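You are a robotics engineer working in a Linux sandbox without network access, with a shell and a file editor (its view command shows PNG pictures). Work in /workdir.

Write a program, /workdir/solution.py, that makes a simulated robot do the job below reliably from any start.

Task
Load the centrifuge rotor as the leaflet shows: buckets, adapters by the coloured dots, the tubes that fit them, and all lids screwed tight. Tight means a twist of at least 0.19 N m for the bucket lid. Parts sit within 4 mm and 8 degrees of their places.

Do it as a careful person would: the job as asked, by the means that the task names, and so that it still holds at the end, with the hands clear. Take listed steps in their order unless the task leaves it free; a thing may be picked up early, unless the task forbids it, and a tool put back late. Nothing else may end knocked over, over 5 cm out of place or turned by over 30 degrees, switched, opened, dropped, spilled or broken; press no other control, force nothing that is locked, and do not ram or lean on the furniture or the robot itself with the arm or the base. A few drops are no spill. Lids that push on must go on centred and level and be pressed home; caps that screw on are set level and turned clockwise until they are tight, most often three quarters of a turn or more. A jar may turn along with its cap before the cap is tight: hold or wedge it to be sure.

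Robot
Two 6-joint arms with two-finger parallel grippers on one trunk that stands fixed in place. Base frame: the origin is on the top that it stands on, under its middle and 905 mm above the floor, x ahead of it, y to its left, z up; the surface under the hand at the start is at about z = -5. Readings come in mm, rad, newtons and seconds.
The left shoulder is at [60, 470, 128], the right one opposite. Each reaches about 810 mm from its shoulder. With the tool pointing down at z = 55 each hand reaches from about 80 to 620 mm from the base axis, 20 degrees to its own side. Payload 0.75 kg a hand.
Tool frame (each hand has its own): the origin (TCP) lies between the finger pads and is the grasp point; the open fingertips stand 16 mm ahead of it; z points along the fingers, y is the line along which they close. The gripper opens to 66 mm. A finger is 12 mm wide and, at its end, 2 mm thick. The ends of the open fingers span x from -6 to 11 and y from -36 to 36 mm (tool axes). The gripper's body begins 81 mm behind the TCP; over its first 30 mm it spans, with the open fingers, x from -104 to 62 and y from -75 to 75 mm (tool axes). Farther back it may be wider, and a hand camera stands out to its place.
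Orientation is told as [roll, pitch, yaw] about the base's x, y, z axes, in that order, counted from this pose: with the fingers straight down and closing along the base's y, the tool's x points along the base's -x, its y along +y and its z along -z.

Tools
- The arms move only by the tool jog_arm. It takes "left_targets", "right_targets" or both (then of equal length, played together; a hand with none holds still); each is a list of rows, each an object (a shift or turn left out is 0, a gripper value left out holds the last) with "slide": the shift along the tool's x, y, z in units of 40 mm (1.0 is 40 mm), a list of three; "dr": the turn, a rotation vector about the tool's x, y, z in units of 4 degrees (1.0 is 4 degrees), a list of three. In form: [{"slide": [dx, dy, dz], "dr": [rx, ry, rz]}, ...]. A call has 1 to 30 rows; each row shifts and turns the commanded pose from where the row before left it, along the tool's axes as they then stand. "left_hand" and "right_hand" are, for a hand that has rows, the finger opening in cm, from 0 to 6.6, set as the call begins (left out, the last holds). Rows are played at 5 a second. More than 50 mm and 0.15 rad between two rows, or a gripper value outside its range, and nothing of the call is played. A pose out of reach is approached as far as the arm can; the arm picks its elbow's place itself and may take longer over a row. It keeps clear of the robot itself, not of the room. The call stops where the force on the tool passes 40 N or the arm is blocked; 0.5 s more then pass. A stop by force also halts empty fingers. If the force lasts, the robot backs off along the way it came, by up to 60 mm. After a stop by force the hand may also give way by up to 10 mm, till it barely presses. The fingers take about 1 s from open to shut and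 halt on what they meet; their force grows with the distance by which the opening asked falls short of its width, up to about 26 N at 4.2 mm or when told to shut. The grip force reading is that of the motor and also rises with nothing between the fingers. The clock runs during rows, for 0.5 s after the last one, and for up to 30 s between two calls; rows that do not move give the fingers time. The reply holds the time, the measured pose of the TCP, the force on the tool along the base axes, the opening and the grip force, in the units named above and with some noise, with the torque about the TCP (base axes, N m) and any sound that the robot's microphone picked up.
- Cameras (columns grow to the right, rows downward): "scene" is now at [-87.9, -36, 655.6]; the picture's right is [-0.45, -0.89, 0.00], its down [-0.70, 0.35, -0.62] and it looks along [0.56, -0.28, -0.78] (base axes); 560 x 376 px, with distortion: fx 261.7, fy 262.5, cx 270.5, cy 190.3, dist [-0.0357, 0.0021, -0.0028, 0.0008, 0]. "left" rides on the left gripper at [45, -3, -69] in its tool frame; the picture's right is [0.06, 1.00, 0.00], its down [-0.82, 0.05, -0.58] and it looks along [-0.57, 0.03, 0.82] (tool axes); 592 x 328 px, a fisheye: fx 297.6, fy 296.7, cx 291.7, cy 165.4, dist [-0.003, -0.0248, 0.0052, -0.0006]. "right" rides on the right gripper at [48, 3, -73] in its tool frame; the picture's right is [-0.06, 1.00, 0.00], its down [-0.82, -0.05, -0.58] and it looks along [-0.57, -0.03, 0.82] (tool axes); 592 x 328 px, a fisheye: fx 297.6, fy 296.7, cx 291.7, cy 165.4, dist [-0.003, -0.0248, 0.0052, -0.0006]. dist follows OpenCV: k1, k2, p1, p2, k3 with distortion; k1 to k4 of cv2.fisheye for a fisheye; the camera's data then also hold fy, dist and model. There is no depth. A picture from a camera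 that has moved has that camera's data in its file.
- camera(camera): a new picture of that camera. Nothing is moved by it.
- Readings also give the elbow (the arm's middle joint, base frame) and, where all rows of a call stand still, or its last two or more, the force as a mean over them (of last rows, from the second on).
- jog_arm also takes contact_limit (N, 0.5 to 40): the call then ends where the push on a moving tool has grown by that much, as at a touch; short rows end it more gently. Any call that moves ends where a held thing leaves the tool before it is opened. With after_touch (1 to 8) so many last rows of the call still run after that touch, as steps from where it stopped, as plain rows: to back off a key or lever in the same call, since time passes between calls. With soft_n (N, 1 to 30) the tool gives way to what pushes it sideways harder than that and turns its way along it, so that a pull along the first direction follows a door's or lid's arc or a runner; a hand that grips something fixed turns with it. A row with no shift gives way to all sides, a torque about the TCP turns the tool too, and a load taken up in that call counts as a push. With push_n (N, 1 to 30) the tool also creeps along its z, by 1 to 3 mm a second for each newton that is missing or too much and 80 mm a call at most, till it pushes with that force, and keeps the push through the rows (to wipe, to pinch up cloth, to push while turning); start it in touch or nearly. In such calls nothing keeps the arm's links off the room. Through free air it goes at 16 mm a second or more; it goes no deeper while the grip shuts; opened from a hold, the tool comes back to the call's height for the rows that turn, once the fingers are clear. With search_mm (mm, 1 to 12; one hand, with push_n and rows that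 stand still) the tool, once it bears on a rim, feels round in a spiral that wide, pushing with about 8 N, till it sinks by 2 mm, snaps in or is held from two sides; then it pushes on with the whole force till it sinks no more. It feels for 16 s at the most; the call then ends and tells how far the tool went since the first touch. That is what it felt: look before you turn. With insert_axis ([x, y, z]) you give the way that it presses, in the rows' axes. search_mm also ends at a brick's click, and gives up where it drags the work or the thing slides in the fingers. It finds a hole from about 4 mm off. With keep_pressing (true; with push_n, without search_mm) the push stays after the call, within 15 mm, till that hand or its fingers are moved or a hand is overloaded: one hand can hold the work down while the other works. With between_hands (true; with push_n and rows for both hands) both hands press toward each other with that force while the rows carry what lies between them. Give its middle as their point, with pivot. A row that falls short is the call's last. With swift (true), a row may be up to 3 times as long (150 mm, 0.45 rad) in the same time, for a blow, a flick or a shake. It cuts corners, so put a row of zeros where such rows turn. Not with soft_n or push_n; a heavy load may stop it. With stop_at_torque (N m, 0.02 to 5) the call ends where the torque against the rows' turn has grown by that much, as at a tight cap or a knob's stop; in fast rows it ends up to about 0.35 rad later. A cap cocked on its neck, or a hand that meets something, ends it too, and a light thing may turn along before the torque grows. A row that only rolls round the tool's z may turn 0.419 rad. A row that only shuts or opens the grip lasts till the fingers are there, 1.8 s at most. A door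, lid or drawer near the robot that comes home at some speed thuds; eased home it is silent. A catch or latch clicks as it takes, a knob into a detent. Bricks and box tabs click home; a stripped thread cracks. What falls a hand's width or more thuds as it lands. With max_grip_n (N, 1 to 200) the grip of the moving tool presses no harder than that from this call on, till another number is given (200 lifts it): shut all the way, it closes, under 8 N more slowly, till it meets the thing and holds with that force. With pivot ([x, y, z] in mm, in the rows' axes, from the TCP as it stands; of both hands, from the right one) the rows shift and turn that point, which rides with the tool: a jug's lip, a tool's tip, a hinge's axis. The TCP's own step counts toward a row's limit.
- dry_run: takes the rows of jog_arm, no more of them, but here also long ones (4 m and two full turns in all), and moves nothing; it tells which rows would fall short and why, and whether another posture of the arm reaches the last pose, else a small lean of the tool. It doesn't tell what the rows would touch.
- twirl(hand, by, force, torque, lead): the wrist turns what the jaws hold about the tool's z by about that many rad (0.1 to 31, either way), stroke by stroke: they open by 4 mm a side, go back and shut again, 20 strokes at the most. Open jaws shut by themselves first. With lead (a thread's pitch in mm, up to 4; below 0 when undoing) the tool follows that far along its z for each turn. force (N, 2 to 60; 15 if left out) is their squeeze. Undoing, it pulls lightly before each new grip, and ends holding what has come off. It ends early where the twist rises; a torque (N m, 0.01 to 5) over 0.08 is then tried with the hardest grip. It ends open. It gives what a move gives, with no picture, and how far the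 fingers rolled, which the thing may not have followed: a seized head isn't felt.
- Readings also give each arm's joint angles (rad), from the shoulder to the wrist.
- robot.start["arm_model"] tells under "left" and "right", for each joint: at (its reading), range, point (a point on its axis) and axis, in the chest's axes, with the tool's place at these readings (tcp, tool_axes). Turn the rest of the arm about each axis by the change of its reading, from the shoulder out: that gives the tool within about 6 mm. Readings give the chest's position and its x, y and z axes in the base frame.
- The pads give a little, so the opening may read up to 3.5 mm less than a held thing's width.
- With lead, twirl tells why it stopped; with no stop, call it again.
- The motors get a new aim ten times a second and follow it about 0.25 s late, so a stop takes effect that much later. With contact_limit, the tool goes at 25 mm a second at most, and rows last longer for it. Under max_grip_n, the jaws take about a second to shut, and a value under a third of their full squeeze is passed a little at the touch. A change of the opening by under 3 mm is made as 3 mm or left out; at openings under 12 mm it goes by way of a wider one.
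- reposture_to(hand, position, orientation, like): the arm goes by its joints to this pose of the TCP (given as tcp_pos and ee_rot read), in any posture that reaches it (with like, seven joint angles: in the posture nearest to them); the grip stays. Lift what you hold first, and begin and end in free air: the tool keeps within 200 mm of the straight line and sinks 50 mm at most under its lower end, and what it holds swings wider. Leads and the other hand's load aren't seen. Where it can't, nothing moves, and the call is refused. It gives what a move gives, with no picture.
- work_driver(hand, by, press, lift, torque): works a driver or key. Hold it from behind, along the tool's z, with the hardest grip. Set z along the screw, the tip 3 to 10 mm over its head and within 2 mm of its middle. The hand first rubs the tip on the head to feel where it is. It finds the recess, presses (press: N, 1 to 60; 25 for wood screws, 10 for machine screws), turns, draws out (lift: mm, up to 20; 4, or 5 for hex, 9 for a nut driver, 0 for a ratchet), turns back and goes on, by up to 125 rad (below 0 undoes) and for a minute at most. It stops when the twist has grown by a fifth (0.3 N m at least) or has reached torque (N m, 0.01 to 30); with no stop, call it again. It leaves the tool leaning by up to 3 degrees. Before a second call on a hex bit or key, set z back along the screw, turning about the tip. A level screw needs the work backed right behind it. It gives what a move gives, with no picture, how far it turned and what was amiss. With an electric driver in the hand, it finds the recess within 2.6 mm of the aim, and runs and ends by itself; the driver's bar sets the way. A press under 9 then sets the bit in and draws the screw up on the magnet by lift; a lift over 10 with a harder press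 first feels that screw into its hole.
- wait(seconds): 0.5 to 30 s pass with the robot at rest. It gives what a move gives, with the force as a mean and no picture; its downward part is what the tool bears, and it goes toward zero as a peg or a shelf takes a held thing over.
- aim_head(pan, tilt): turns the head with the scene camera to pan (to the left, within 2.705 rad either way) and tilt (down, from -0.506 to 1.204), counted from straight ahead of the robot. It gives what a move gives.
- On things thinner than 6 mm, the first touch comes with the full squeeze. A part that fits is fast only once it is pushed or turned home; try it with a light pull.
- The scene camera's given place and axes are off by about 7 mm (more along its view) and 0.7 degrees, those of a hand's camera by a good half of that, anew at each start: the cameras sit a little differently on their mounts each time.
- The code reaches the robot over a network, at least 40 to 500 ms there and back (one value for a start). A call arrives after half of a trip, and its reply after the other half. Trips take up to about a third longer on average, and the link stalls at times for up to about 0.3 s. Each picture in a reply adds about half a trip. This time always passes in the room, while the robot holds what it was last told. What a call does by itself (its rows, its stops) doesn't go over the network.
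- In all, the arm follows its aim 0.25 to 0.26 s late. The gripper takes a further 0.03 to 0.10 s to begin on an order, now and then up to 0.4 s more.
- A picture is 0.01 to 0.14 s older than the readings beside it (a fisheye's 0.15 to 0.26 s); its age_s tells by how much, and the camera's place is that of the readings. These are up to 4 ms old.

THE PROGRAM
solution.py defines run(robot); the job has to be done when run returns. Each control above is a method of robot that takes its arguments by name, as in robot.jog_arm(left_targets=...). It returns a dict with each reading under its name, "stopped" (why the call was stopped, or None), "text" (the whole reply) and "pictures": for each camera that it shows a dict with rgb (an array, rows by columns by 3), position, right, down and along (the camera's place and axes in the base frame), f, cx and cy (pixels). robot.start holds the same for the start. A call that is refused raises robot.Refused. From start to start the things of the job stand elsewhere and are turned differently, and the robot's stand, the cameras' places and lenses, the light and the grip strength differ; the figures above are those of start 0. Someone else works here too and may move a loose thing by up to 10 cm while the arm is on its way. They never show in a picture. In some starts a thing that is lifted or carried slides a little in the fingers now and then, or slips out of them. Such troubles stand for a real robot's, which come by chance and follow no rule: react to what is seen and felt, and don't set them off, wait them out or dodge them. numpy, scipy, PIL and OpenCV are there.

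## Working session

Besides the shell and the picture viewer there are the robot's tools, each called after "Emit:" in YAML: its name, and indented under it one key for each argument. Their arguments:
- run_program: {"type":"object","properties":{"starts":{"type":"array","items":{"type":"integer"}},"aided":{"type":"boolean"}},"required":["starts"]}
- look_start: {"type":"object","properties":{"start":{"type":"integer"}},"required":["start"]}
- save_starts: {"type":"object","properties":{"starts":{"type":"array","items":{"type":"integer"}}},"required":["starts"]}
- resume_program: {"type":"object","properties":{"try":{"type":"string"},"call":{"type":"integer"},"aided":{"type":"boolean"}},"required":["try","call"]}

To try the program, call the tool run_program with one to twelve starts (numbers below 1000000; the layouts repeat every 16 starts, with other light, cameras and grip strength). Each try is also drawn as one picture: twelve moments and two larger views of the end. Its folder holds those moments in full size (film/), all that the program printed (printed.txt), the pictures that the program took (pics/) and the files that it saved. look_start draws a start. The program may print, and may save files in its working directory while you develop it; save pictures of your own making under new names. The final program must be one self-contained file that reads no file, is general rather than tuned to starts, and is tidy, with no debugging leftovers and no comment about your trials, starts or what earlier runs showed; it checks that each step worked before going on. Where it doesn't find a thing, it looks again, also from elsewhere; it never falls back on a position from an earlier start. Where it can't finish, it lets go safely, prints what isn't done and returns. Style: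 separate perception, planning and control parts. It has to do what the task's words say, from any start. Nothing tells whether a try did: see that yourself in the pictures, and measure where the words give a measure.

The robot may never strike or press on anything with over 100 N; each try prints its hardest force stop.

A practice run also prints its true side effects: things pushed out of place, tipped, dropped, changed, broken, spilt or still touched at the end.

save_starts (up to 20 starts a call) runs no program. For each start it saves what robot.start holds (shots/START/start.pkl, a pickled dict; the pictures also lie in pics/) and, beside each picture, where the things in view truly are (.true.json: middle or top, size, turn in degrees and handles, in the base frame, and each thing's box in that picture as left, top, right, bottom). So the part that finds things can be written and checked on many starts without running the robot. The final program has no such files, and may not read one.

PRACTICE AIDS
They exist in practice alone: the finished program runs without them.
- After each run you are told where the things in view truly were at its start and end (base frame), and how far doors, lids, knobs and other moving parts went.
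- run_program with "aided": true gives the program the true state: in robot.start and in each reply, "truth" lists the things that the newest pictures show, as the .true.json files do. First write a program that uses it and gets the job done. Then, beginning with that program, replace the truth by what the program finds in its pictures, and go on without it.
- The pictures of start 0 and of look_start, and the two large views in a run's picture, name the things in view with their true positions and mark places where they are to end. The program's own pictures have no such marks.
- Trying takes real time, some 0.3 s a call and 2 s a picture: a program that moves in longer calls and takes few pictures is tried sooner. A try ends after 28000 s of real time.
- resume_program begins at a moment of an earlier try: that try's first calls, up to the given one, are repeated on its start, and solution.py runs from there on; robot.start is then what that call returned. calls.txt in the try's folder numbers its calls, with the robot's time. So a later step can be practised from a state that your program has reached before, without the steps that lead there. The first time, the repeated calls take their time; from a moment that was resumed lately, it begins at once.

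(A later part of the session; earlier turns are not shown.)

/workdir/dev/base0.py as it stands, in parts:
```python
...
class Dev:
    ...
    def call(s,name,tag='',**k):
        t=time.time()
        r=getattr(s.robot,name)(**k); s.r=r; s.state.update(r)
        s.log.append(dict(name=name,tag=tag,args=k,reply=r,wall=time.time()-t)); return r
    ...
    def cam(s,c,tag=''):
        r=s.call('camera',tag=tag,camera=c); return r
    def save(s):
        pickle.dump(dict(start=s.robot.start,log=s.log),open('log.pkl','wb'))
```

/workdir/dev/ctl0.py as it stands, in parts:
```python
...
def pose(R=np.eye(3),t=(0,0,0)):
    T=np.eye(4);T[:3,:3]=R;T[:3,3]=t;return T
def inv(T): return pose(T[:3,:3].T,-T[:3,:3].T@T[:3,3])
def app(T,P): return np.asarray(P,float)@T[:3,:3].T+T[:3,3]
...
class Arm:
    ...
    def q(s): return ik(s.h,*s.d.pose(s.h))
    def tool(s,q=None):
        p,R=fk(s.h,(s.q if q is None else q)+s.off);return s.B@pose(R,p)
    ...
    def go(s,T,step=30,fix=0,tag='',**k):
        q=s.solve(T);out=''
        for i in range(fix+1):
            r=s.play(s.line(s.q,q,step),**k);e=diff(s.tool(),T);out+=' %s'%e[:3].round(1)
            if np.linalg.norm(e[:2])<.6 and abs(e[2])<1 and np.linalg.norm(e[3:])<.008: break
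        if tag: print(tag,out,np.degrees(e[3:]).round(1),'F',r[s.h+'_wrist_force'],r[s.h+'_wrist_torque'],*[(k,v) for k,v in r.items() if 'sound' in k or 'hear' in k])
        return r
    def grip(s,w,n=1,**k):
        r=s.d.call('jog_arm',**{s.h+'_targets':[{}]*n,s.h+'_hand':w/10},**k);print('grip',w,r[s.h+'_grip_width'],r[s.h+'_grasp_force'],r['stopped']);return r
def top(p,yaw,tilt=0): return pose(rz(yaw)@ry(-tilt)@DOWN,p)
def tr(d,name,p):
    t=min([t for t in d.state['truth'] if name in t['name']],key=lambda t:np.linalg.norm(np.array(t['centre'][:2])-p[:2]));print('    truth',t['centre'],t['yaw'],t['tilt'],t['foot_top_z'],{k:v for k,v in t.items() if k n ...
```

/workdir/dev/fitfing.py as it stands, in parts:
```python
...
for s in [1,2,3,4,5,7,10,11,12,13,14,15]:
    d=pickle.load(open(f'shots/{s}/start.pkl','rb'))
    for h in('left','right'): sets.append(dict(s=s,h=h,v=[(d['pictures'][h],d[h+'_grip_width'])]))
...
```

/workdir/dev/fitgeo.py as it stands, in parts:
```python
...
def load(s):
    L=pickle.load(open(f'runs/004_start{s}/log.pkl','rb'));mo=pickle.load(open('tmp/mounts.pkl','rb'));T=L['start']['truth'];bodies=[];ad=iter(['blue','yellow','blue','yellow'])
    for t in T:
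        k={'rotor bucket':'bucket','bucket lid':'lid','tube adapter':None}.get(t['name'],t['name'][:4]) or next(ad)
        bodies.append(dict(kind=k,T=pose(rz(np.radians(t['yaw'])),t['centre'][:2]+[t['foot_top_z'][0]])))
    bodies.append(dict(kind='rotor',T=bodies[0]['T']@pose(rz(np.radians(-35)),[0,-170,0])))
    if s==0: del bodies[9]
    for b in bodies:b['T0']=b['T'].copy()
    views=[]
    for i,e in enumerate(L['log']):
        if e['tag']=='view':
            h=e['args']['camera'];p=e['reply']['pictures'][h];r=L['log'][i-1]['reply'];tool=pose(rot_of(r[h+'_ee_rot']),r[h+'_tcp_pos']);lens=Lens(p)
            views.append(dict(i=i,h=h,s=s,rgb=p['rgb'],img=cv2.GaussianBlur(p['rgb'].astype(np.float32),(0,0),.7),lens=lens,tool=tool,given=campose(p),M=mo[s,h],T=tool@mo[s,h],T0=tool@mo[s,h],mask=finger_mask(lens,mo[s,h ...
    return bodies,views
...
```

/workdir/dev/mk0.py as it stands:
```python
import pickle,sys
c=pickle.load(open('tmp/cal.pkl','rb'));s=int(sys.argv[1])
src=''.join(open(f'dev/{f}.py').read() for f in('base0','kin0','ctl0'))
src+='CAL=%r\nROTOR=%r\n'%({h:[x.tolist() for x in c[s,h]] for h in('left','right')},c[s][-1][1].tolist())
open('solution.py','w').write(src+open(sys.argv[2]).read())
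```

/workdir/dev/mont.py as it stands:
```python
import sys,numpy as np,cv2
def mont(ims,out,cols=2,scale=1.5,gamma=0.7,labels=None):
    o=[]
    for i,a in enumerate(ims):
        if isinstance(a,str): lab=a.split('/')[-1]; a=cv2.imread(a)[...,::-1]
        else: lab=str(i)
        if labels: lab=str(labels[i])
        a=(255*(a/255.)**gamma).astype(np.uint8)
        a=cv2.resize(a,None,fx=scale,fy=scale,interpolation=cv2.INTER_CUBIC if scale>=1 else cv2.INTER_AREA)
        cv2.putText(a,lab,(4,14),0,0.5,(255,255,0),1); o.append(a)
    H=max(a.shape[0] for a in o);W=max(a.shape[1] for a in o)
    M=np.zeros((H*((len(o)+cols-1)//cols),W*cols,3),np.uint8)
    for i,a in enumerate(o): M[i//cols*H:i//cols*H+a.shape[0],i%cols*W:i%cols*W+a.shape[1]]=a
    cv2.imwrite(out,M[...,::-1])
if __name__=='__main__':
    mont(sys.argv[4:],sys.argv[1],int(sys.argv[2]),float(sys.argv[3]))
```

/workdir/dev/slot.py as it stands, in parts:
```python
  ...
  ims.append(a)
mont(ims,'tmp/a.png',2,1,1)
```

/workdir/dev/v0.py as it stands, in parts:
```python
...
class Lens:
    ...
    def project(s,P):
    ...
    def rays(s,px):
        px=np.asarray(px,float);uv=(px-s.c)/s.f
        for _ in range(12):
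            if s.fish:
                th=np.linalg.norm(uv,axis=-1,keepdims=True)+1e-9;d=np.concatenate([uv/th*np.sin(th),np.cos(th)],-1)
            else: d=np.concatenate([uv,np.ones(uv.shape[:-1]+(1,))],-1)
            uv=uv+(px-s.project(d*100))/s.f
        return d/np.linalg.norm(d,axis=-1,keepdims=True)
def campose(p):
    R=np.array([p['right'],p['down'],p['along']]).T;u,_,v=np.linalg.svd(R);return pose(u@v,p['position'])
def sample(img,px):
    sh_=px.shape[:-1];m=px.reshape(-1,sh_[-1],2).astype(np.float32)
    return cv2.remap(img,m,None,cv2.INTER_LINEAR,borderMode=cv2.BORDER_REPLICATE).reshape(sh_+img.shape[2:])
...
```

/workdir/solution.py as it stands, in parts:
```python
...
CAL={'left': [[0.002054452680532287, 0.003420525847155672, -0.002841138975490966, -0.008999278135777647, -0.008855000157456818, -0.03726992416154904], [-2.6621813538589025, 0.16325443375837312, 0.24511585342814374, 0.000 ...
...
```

```bash
cd /workdir; cat $(ls -d runs/* | tail -1)/printed.txt | sed 's/ref.*//' | head -48
```

```text
at  [-1.1  0.4 -0.9] [-0.1  0.2  0.5] F [1.0, 1.2, 5.3] [-0.32, 0.02, 0.01]
grip 0 55.8 26.0 None
above  [ 0.2  0.3 -0.4] [ 0.4 -0.  -0.3] F [-0.3, -0.3, 4.5] [-0.15, 0.24, 0.0]
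    truth [272.0, -301.0, 176.0] -29.0 1 [145.0, 208.0]  
down 115  [-0.2  0.7 -0.5] [0.3 0.2 0.1] F [-0.8, 0.0, 5.5] [-0.16, 0.25, -0.05]
    truth [271.0, -300.0, 146.0] -28.0 1 [115.0, 177.0]  
down 96  [-0.7 -0.4  0.2] [ 0.1 -0.3 -0. ] F [0.5, -0.8, 5.5] [-0.1, 0.27, -0.01]
    truth [271.0, -301.0, 128.0] -29.0 0 [96.0, 159.0]  
down 91  [-0.2  0.5 -1.2] [-0.3  0.3 -0.1] F [-0.4, 0.2, 4.8] [-0.25, 0.15, -0.02]
    truth [272.0, -301.0, 121.0] -29.0 0 [90.0, 153.0]  
down 88  [0.7 0.1 0.4] [ 0.1  0.2 -0. ] F [9.5, 9.0, 2.0] [-0.25, 0.16, 0.01]
    truth [272.0, -301.0, 120.0] -29.0 0 [89.0, 151.0]  
down 85  [ 0.3 -0.4  3.3] [ 0.6 -0.6 -0.1] F [8.8, 6.5, 5.1] [-0.16, 0.33, -0.03]
    truth [272.0, -301.0, 120.0] -29.0 1 [89.0, 151.0]  
down 82  [3.1 0.7 4.2] [ 0.5 -1.1  0.3] F [0.6, -1.2, 12.9] [-0.17, 0.24, -0.01]
    truth [274.0, -301.0, 118.0] -29.0 4 [84.0, 152.0]  
0 [ 273.1 -301.8  143.7] -2.576 [0.9, -0.5, 13.4] [0.04, -0.18, 0.07] 55.8 None []
    truth [273.0, -302.0, 116.0] -45.0 6 [82.0, 151.0]  
1 [ 272.6 -302.3  143.6] -2.293 [-1.9, -4.1, 11.6] [0.1, -0.23, 0.08] 55.8 None []
    truth [273.0, -302.0, 116.0] -61.0 5 [82.0, 151.0]  
2 [ 271.5 -302.5  142.5] -2.022 [-0.1, -0.6, 12.6] [-0.35, 0.13, 0.09] 55.8 None []
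    truth [273.0, -303.0, 116.0] -77.0 1 [84.0, 147.0]  
3 [ 270.9 -301.9  142.2] -1.739 [-2.4, 0.5, 12.3] [-0.23, 0.0, 0.09] 55.8 None []
    truth [272.0, -303.0, 115.0] -93.0 1 [84.0, 147.0]  
4 [ 270.6 -301.5  142. ] -1.456 [-2.2, -1.4, 9.7] [-0.13, 0.13, 0.06] 55.8 None []
    truth [271.0, -302.0, 115.0] -109.0 1 [84.0, 146.0]  
5 [ 270.6 -301.3  141.8] -1.181 [-1.6, -0.1, 10.7] [-0.32, 0.04, 0.11] 55.8 None []
    truth [271.0, -302.0, 115.0] -125.0 0 [84.0, 146.0]  
6 [ 270.8 -301.2  141.6] -0.899 [-3.4, -3.4, 8.1] [-0.05, -0.09, -0.01] 55.8 None []
    truth [271.0, -302.0, 115.0] -141.0 0 [83.0, 146.0]  
7 [ 271.1 -301.2  141.4] -0.62 [-5.4, -3.9, 7.6] [-0.06, -0.21, 0.02] 55.8 None []
    truth [271.0, -302.0, 114.0] -157.0 0 [83.0, 146.0]  
8 [ 271.4 -301.3  141.3] -0.344 [-1.5, 0.7, 10.3] [-0.38, 0.07, 0.06] 55.8 None []
    truth [271.0, -302.0, 114.0] -173.0 0 [83.0, 146.0]  
9 [ 271.7 -301.6  141.2] -0.062 [-2.6, -3.4, 8.6] [0.03, -0.17, 0.05] 55.8 None []
    truth [271.0, -302.0, 114.0] 171.0 0 [83.0, 145.0]  
10 [ 271.8 -301.7  140.8] 0.219 [0.4, 0.1, 15.7] [-0.44, 0.24, 0.07] 55.8 None []
    truth [271.0, -302.0, 114.0] 155.0 0 [83.0, 145.0]  
11 [ 271.8 -302.   140.5] 0.495 [0.7, 0.3, 14.6] [-0.39, 0.2, 0.08] 55.8 None []
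    truth [270.0, -302.0, 114.0] 139.0 0 [83.0, 145.0]  
12 [ 271.7 -302.3  140.3] 0.773 [0.9, 0.4, 14.5] [-0.44, 0.24, 0.09] 55.8 None []
    truth [270.0, -302.0, 114.0] 123.0 0 [83.0, 145.0]  
13 [ 271.6 -302.5  139.9] 1.058 [2.0, 0.3, 16.2] [-0.16, 0.25, 0.01] 55.8 None []
    truth [270.0, -302.0, 114.0] 106.0 0 [83.0, 145.0]  
14 [ 271.4 -302.7  139.9] 1.336 [-0.7, -3.4, 11.2] [-0.09, 0.05, 0.03] 55.8 None []
    truth [270.0, -302.0, 113.0] 90.0 0 [82.0, 144.0]  
15 [ 271.3 -302.7  139.7] 1.615 [-2.4, -3.2, 12.2] [-0.13, 0.08, 0.06] 55.8 None []
    truth [271.0, -302.0, 113.0] 74.0 0 [82.0, 144.0]  
```

```bash
cd /workdir; tail -5 runs/006_start0/calls.txt; cat > dev/e5.py <<'E'
def run(robot):
    d=Dev(robot);d.call('wait',seconds=.5);a=Arm(d,'right',CAL['right'])
    try:
        slot=np.array([270.6,-301.7,-1]);depth=18
        G=lambda p,y,z:top(p+[0,0,62+16-depth+z],y)
        a.go(G(slot,3.5,112));a.go(G(slot,3.5,83),step=5,tag='at');a.grip(0)
        for i in range(38):
            r=d.call('jog_arm',right_targets=[dict(dr=[0,0,1],slide=[0,0,.033/40])]*2+[{}]*2);t=[t for t in r['truth'] if 'lid' in t['name'] and t['centre'][2]>80][0];b=[t for t in r['truth'] if 'rotor b' in t['name'] and t['centre'][2]>45][0]
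            print(i,a.tool()[:3,3].round(1),np.degrees(a.q[5]).round(1),r['right_wrist_force'],r['right_wrist_torque'],r['right_grip_width'],r['stopped'],[(k,r[k]) for k in r if 'right' not in k and 'left' not in k][6:-2],t['centre'],t['yaw'],t['tilt'],b['yaw'],b['centre'][2])
        a.grip(66,3);tr(d,'lid',slot);a.go(pose(t=[0,0,30])@a.tool(),step=10,tag='up');d.cam('right','done');tr(d,'lid',slot);tr(d,'rotor bucket',slot)
    finally: d.save()
E
python3 dev/mk0.py 0 dev/e5.py
```

```text
121 160.3 s jog_arm
122 160.4 s camera
123 161.9 s jog_arm
124 163.5 s jog_arm
125 163.7 s camera
```

Emit:
resume_program:
  try: "006_start0"
  call: 125
  aided: true

```text
start 0: the program ran to its end; ended at 240 s after 46 calls; force stops 0; side effects: none; picture: runs/007_start0/film.png
truly, at the start (base frame, mm): rotor bucket middle [300.0, -81.0, 38.0], turned 5.0 degrees; tube adapter middle [268.0, -420.0, 44.0], turned -85.0 degrees; wide culture tube middle [249.0, -592.0, 60.0], turned -85.0 degrees; rotor bucket middle [292.0, 19.0, 38.0], turned 5.0 degrees; tube adapter middle [358.0, -412.0, 44.0], turned -85.0 degrees; slim culture tube middle [311.0, -587.0, 60.0], turned -85.0 degrees; rotor bucket middle [390.0, -73.0, 38.0], turned 5.0 degrees; tube adapter middle [364.0, -492.0, 44.0], turned -85.0 degrees; wide culture tube middle [434.0, -577.0, 60.0], turned -85.0 degrees; rotor bucket middle [382.0, 26.0, 38.0], turned 5.0 degrees; tube adapter middle [274.0, -499.0, 44.0], turned -85.0 degrees; slim culture tube middle [372.0, -582.0, 60.0], turned -85.0 degrees; bucket lid middle [211.0, -88.0, 30.0], turned -85.0 degrees; bucket lid middle [203.0, 7.0, 30.0], turned -85.0 degrees; bucket lid middle [240.0, 105.0, 30.0],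 turned -85.0 degrees; bucket lid middle [330.0, 112.0, 30.0], turned -85.0 degrees
truly, at the end (base frame, mm): rotor bucket middle [271.0, -302.0, 50.0], turned 50.0 degrees; tube adapter middle [268.0, -419.0, 44.0], turned -85.0 degrees; wide culture tube middle [249.0, -592.0, 60.0], turned -85.0 degrees; rotor bucket middle [292.0, 19.0, 38.0], turned 5.0 degrees; tube adapter middle [270.0, -301.0, 60.0], turned -36.0 degrees; slim culture tube middle [271.0, -302.0, 78.0], turned -36.0 degrees; rotor bucket middle [390.0, -73.0, 38.0], turned 5.0 degrees; tube adapter middle [364.0, -492.0, 44.0], turned -85.0 degrees; wide culture tube middle [434.0, -576.0, 60.0], turned -85.0 degrees; rotor bucket middle [382.0, 26.0, 38.0], turned 5.0 degrees; tube adapter middle [274.0, -499.0, 44.0], turned -85.0 degrees; slim culture tube middle [373.0, -582.0, 60.0], turned -85.0 degrees; bucket lid middle [271.0, -302.0, 111.0], turned 104.0 degrees; bucket lid middle [203.0, 7.0, 30.0], turned -85.0 degrees; bucket lid middle [240.0, 105.0, 30.0], turned -85.0 degrees; bucket lid middle [330.0, 112.0, 30.0], turned -85.0 degrees
 [-0.21, 0.24, 0.04] 55.0 None [] [270.0, -302.0, 112.0] -157.0 1 49.0 50.0
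21 [ 270.1 -301.7  140.1] 12.0 [-0.8, -0.1, 3.6] [-0.15, 0.3, 0.02] 55.0 None [] [270.0, -302.0, 112.0] -165.0 1 49.0 50.0
22 [ 270.1 -301.7  140.1] 20.2 [-0.7, 0.6, 3.1] [-0.16, 0.34, 0.0] 55.0 None [] [270.0, -302.0, 112.0] -174.0 1 49.0 50.0
23 [ 270.1 -301.7  140. ] 28.0 [-4.8, -3.0, 0.6] [0.2, -0.15, 0.08] 55.0 None [] [270.0, -302.0, 111.0] 179.0 1 49.0 50.0
24 [ 270.2 -301.8  139.9] 35.9 [1.1, -0.5, 4.0] [-0.15, 0.25, 0.04] 55.0 None [] [270.0, -302.0, 111.0] 171.0 1 49.0 50.0
25 [ 270.2 -301.7  139.9] 44.3 [2.2, 0.3, 3.0] [-0.11, 0.31, 0.04] 55.0 None [] [270.0, -302.0, 111.0] 162.0 1 48.0 50.0
26 [ 270.5 -301.6  139.9] 51.9 [-0.1, -0.6, 2.4] [-0.2, 0.26, 0.02] 55.0 None [] [270.0, -302.0, 111.0] 155.0 1 48.0 50.0
27 [ 270.6 -301.6  139.9] 60.4 [-3.1, -3.6, -0.4] [0.19, -0.22, 0.09] 55.0 None [] [271.0, -302.0, 111.0] 146.0 1 48.0 50.0
28 [ 270.7 -301.6  139.7] 67.9 [-2.0, -1.9, -0.3] [0.31, -0.36, 0.08] 55.0 None [] [271.0, -302.0, 111.0] 139.0 1 48.0 50.0
29 [ 270.6 -301.6  139.7] 75.8 [1.2, -0.5, 3.0] [-0.12, 0.23, 0.06] 55.0 None [] [271.0, -302.0, 111.0] 131.0 1 48.0 50.0
30 [ 270.6 -301.6  139.7] 83.7 [0.9, 0.0, 0.5] [-0.05, 0.18, 0.17] 55.0 None [] [271.0, -301.0, 111.0] 123.0 1 48.0 50.0
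31 [ 270.7 -301.5  139.7] 91.0 [1.7, -1.1, 0.0] [-0.01, 0.16, 0.29] 55.0 None [] [271.0, -301.0, 111.0] 116.0 1 48.0 50.0
32 [ 270.6 -301.5  139.7] 98.6 [-0.2, -1.3, -0.2] [-0.04, 0.09, 0.39] 55.0 None [] [271.0, -301.0, 111.0] 108.0 1 48.0 50.0
33 [ 270.5 -301.3  139.7] 104.8 [-0.2, -2.2, 0.0] [0.01, 0.16, 0.89] 55.0 None [] [271.0, -301.0, 111.0] 103.0 1 48.0 50.0
34 [ 269.3 -299.1  139.5] 114.3 [-1.3, 2.1, 3.6] [0.02, 0.16, 0.49] 55.4 None [] [270.0, -303.0, 111.0] 103.0 1 48.0 50.0
35 [ 269.7 -297.8  140.2] 121.4 [1.4, 4.2, 5.8] [0.01, 0.15, 0.65] 54.6 None [] [271.0, -305.0, 111.0] 103.0 2 48.0 50.0
36 [ 271.  -297.3  141.1] 130.9 [2.6, 6.6, 7.0] [0.08, -0.17, 0.34] 52.3 None [] [271.0, -308.0, 112.0] 104.0 5 49.0 51.0
37 [ 272.  -296.9  141.8] 138.5 [4.1, 6.1, 7.7] [0.09, -0.14, 0.42] 50.3 None [] [270.0, -310.0, 112.0] 103.0 7 48.0 52.0
grip 66 65.9 0.0 None
    truth [271.0, -302.0, 111.0] 104.0 0 [80.0, 142.0]  ref [ 270.6 -301.7   -1. ]
up  [-0.8 -1.1  4.3] [ 0.1  0.  -0.1] F [1.1, 2.3, -7.9] [0.16, -0.19, 0.03]
    truth [271.0, -302.0, 111.0] 104.0 0 [80.0, 142.0]  ref [ 270.6 -301.7   -1. ]
    truth [271.0, -302.0, 50.0] 50.0 0 [11.0, 89.0]  ref [ 270.6 -301.7   -1. ]
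```

```bash
cd /workdir; cat $(ls -d runs/* | tail -1)/printed.txt | sed 's/ref.*//' | head -26
```

```text
at  [-0.1  0.3 -0.4] [-0.3 -0.2  0.7] F [-1.2, -0.9, 4.1] [0.02, 0.14, 0.0]
grip 0 55.0 25.8 None
0 [ 270.5 -301.6  141.3] -156.2 [-0.9, 1.4, 5.2] [-0.36, 0.18, 0.09] 55.0 None [] [271.0, -302.0, 113.0] 3.0 0 49.0 50.0
1 [ 270.5 -301.6  141.2] -148.0 [-2.0, -2.8, 4.6] [0.11, -0.04, 0.02] 55.0 None [] [271.0, -302.0, 113.0] -5.0 0 49.0 50.0
2 [ 270.4 -301.4  141.2] -139.6 [-1.7, -2.5, 3.8] [0.19, 0.11, 0.03] 55.0 None [] [271.0, -301.0, 113.0] -14.0 0 49.0 50.0
3 [ 270.4 -301.4  141.1] -131.6 [-1.4, -2.0, 4.1] [0.14, 0.14, -0.01] 55.0 None [] [271.0, -302.0, 113.0] -22.0 0 49.0 50.0
4 [ 270.5 -301.6  141. ] -123.8 [1.3, 0.3, 8.2] [-0.19, 0.42, 0.03] 55.0 None [] [271.0, -302.0, 112.0] -29.0 0 49.0 50.0
5 [ 270.5 -301.6  140.9] -115.8 [-2.7, -3.8, 1.2] [0.22, -0.16, 0.07] 55.0 None [] [271.0, -302.0, 112.0] -37.0 0 49.0 50.0
6 [ 270.4 -301.6  140.9] -107.8 [-2.4, -4.0, 4.3] [0.1, 0.01, 0.03] 55.0 None [] [271.0, -302.0, 112.0] -45.0 0 49.0 50.0
7 [ 270.4 -301.6  140.8] -99.6 [1.9, 0.7, 8.1] [-0.19, 0.52, 0.03] 55.0 None [] [271.0, -302.0, 112.0] -54.0 0 49.0 50.0
8 [ 270.4 -301.6  140.8] -91.9 [-0.5, 0.7, 7.4] [-0.26, 0.46, 0.01] 55.0 None [] [270.0, -302.0, 112.0] -61.0 0 49.0 50.0
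9 [ 270.4 -301.6  140.8] -84.2 [-4.5, -2.2, 3.1] [0.09, -0.04, 0.09] 55.0 None [] [270.0, -302.0, 112.0] -69.0 0 49.0 50.0
10 [ 270.3 -301.6  140.7] -75.9 [-5.4, -3.2, 3.2] [0.11, -0.08, 0.09] 55.0 None [] [270.0, -302.0, 112.0] -77.0 0 49.0 50.0
11 [ 270.3 -301.6  140.7] -68.1 [-2.8, -2.2, 4.2] [0.07, 0.06, 0.04] 55.0 None [] [270.0, -302.0, 112.0] -85.0 0 49.0 50.0
12 [ 270.3 -301.7  140.5] -59.9 [1.9, 1.2, 7.6] [-0.27, 0.45, 0.05] 55.0 None [] [270.0, -302.0, 112.0] -93.0 0 49.0 50.0
13 [ 270.2 -301.7  140.5] -51.7 [-3.0, -2.0, 4.2] [0.11, -0.05, 0.08] 55.0 None [] [270.0, -302.0, 112.0] -102.0 0 49.0 50.0
14 [ 270.2 -301.6  140.5] -44.2 [0.2, -0.3, 3.6] [-0.09, 0.2, 0.07] 55.0 None [] [270.0, -302.0, 112.0] -109.0 0 49.0 50.0
15 [ 270.1 -301.7  140.5] -35.9 [-2.1, -3.5, -0.1] [0.17, -0.15, 0.07] 55.0 None [] [270.0, -302.0, 112.0] -117.0 0 49.0 50.0
16 [ 269.9 -301.9  140.4] -27.7 [1.5, 0.3, 4.0] [-0.2, 0.25, 0.05] 55.0 None [] [270.0, -302.0, 112.0] -126.0 0 49.0 50.0
17 [ 270.  -301.9  140.3] -19.8 [2.6, 0.2, 4.9] [-0.11, 0.33, -0.01] 55.0 None [] [270.0, -302.0, 112.0] -134.0 0 49.0 50.0
18 [ 270.  -301.9  140.3] -11.8 [0.5, 0.0, 3.9] [-0.17, 0.33, 0.03] 55.0 None [] [270.0, -302.0, 112.0] -142.0 0 49.0 50.0
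19 [ 270.  -301.8  140.2] -3.9 [0.4, 1.5, 2.3] [-0.16, 0.24, 0.06] 55.0 None [] [270.0, -302.0, 112.0] -149.0 0 49.0 50.0
20 [ 270.  -301.8  140.2] 4.0 [-0.7, 0.1, 2.0] [-0.21, 0.24, 0.04] 55.0 None [] [270.0, -302.0, 112.0] -157.0 1 49.0 50.0
21 [ 270.1 -301.7  140.1] 12.0 [-0.8, -0.1, 3.6] [-0.15, 0.3, 0.02] 55.0 None [] [270.0, -302.0, 112.0] -165.0 1 49.0 50.0
22 [ 270.1 -301.7  140.1] 20.2 [-0.7, 0.6, 3.1] [-0.16, 0.34, 0.0] 55.0 None [] [270.0, -302.0, 112.0] -174.0 1 49.0 50.0
23 [ 270.1 -301.7  140. ] 28.0 [-4.8, -3.0, 0.6] [0.2, -0.15, 0.08] 55.0 None [] [270.0, -302.0, 111.0] 179.0 1 49.0 50.0
```

```bash
cd /workdir
cat > tmp/c.py <<'E'
import sys; sys.path.insert(0,'dev')
from v1 import *
ims=[]
for s in(0,3,4,6,8,10,11,13):
    d=pickle.load(open(f'shots/{s}/start.pkl','rb'));p=d['pictures']['scene'];lens=Lens(p);T=campose(p)
    X,Y=np.meshgrid(np.arange(800,-100,-3.),np.arange(700,-900,-3.),indexing='ij')
    a=sample(p['rgb'],lens.project(app(inv(T),np.stack([X,Y,0*X-5],-1)))).copy()
    for x in range(0,800,100): a[int((800-x)/3),::3]=(255,0,0);cv2.putText(a,str(x),(0,int((800-x)/3)),0,.35,(255,255,0))
    for y in range(-800,700,200): a[::3,int((700-y)/3)]=(255,0,0);cv2.putText(a,str(y),(int((700-y)/3),295),0,.35,(255,255,0))
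    ims.append(a)
mont(ims[:6],'tmp/a.png',3,1.2,.7,(0,3,4,6,8,10))
d=pickle.load(open(f'shots/8/start.pkl','rb'));p=d['pictures']['scene'];lens=Lens(p);T=campose(p)
def ray(u,v): return T[:3,:3]@lens.rays(np.array([u,v])/1.5)
def onz(u,v,z): r=ray(u,v);return T[:3,3]+r*(z-T[2,3])/r[2]
def onx(u,v,x): r=ray(u,v);return T[:3,3]+r*(x-T[0,3])/r[0]
f=onz(267,210,-5);print(f,onx(217,85,f[0]));f=onz(662,180,-5);print(f,onx(750,48,f[0]))
E
python3 tmp/c.py
```

```text
[538.321 270.902  -5.   ] [538.321 264.754 290.434]
[ 575.341 -674.892   -5.   ] [ 575.341 -661.662  306.531]
```

View /workdir/tmp/a.png

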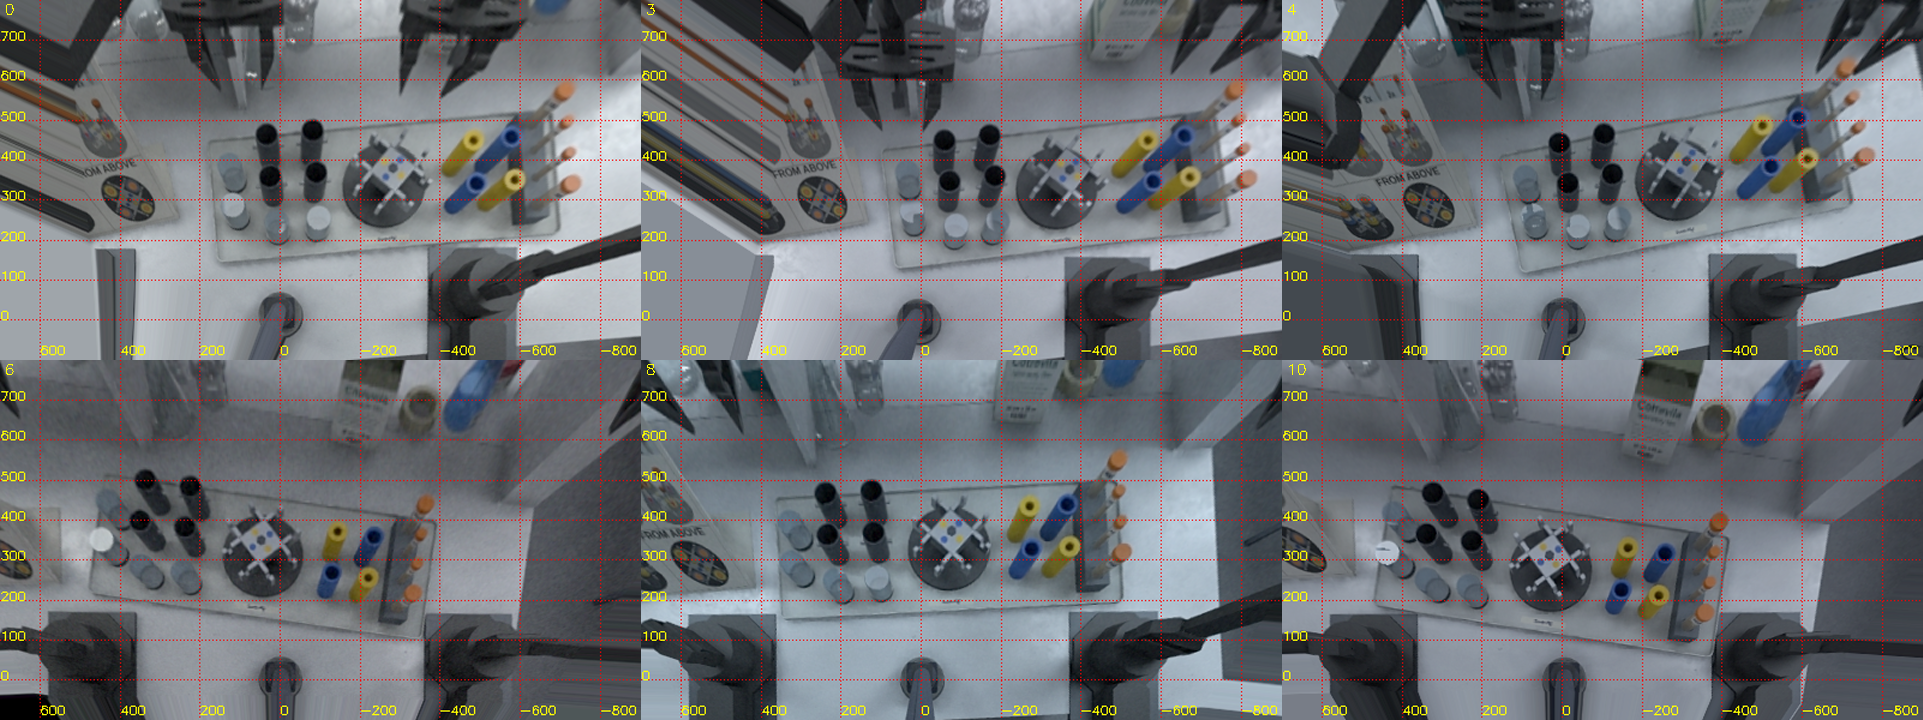

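```bash
cd /workdir
cat > tmp/c.py <<'E'
import sys; sys.path.insert(0,'dev')
from base0 import *
from mont import mont
P={}
for r in('005','006'):
    L=pickle.load(open(f'runs/{r}_start0/log.pkl','rb'))
    P.update({e['tag']:e['reply']['pictures']['right']['rgb'][:215,170:440] for e in L['log'] if e['name']=='camera' and 'right' in e['reply']['pictures']})
k=['rotor bucket done','slim done','above','down 96','turned','done']
mont([P[x] for x in k],'tmp/a.png',3,2.4,.55,k)
E
python3 tmp/c.py
```

```text
(no output)
```

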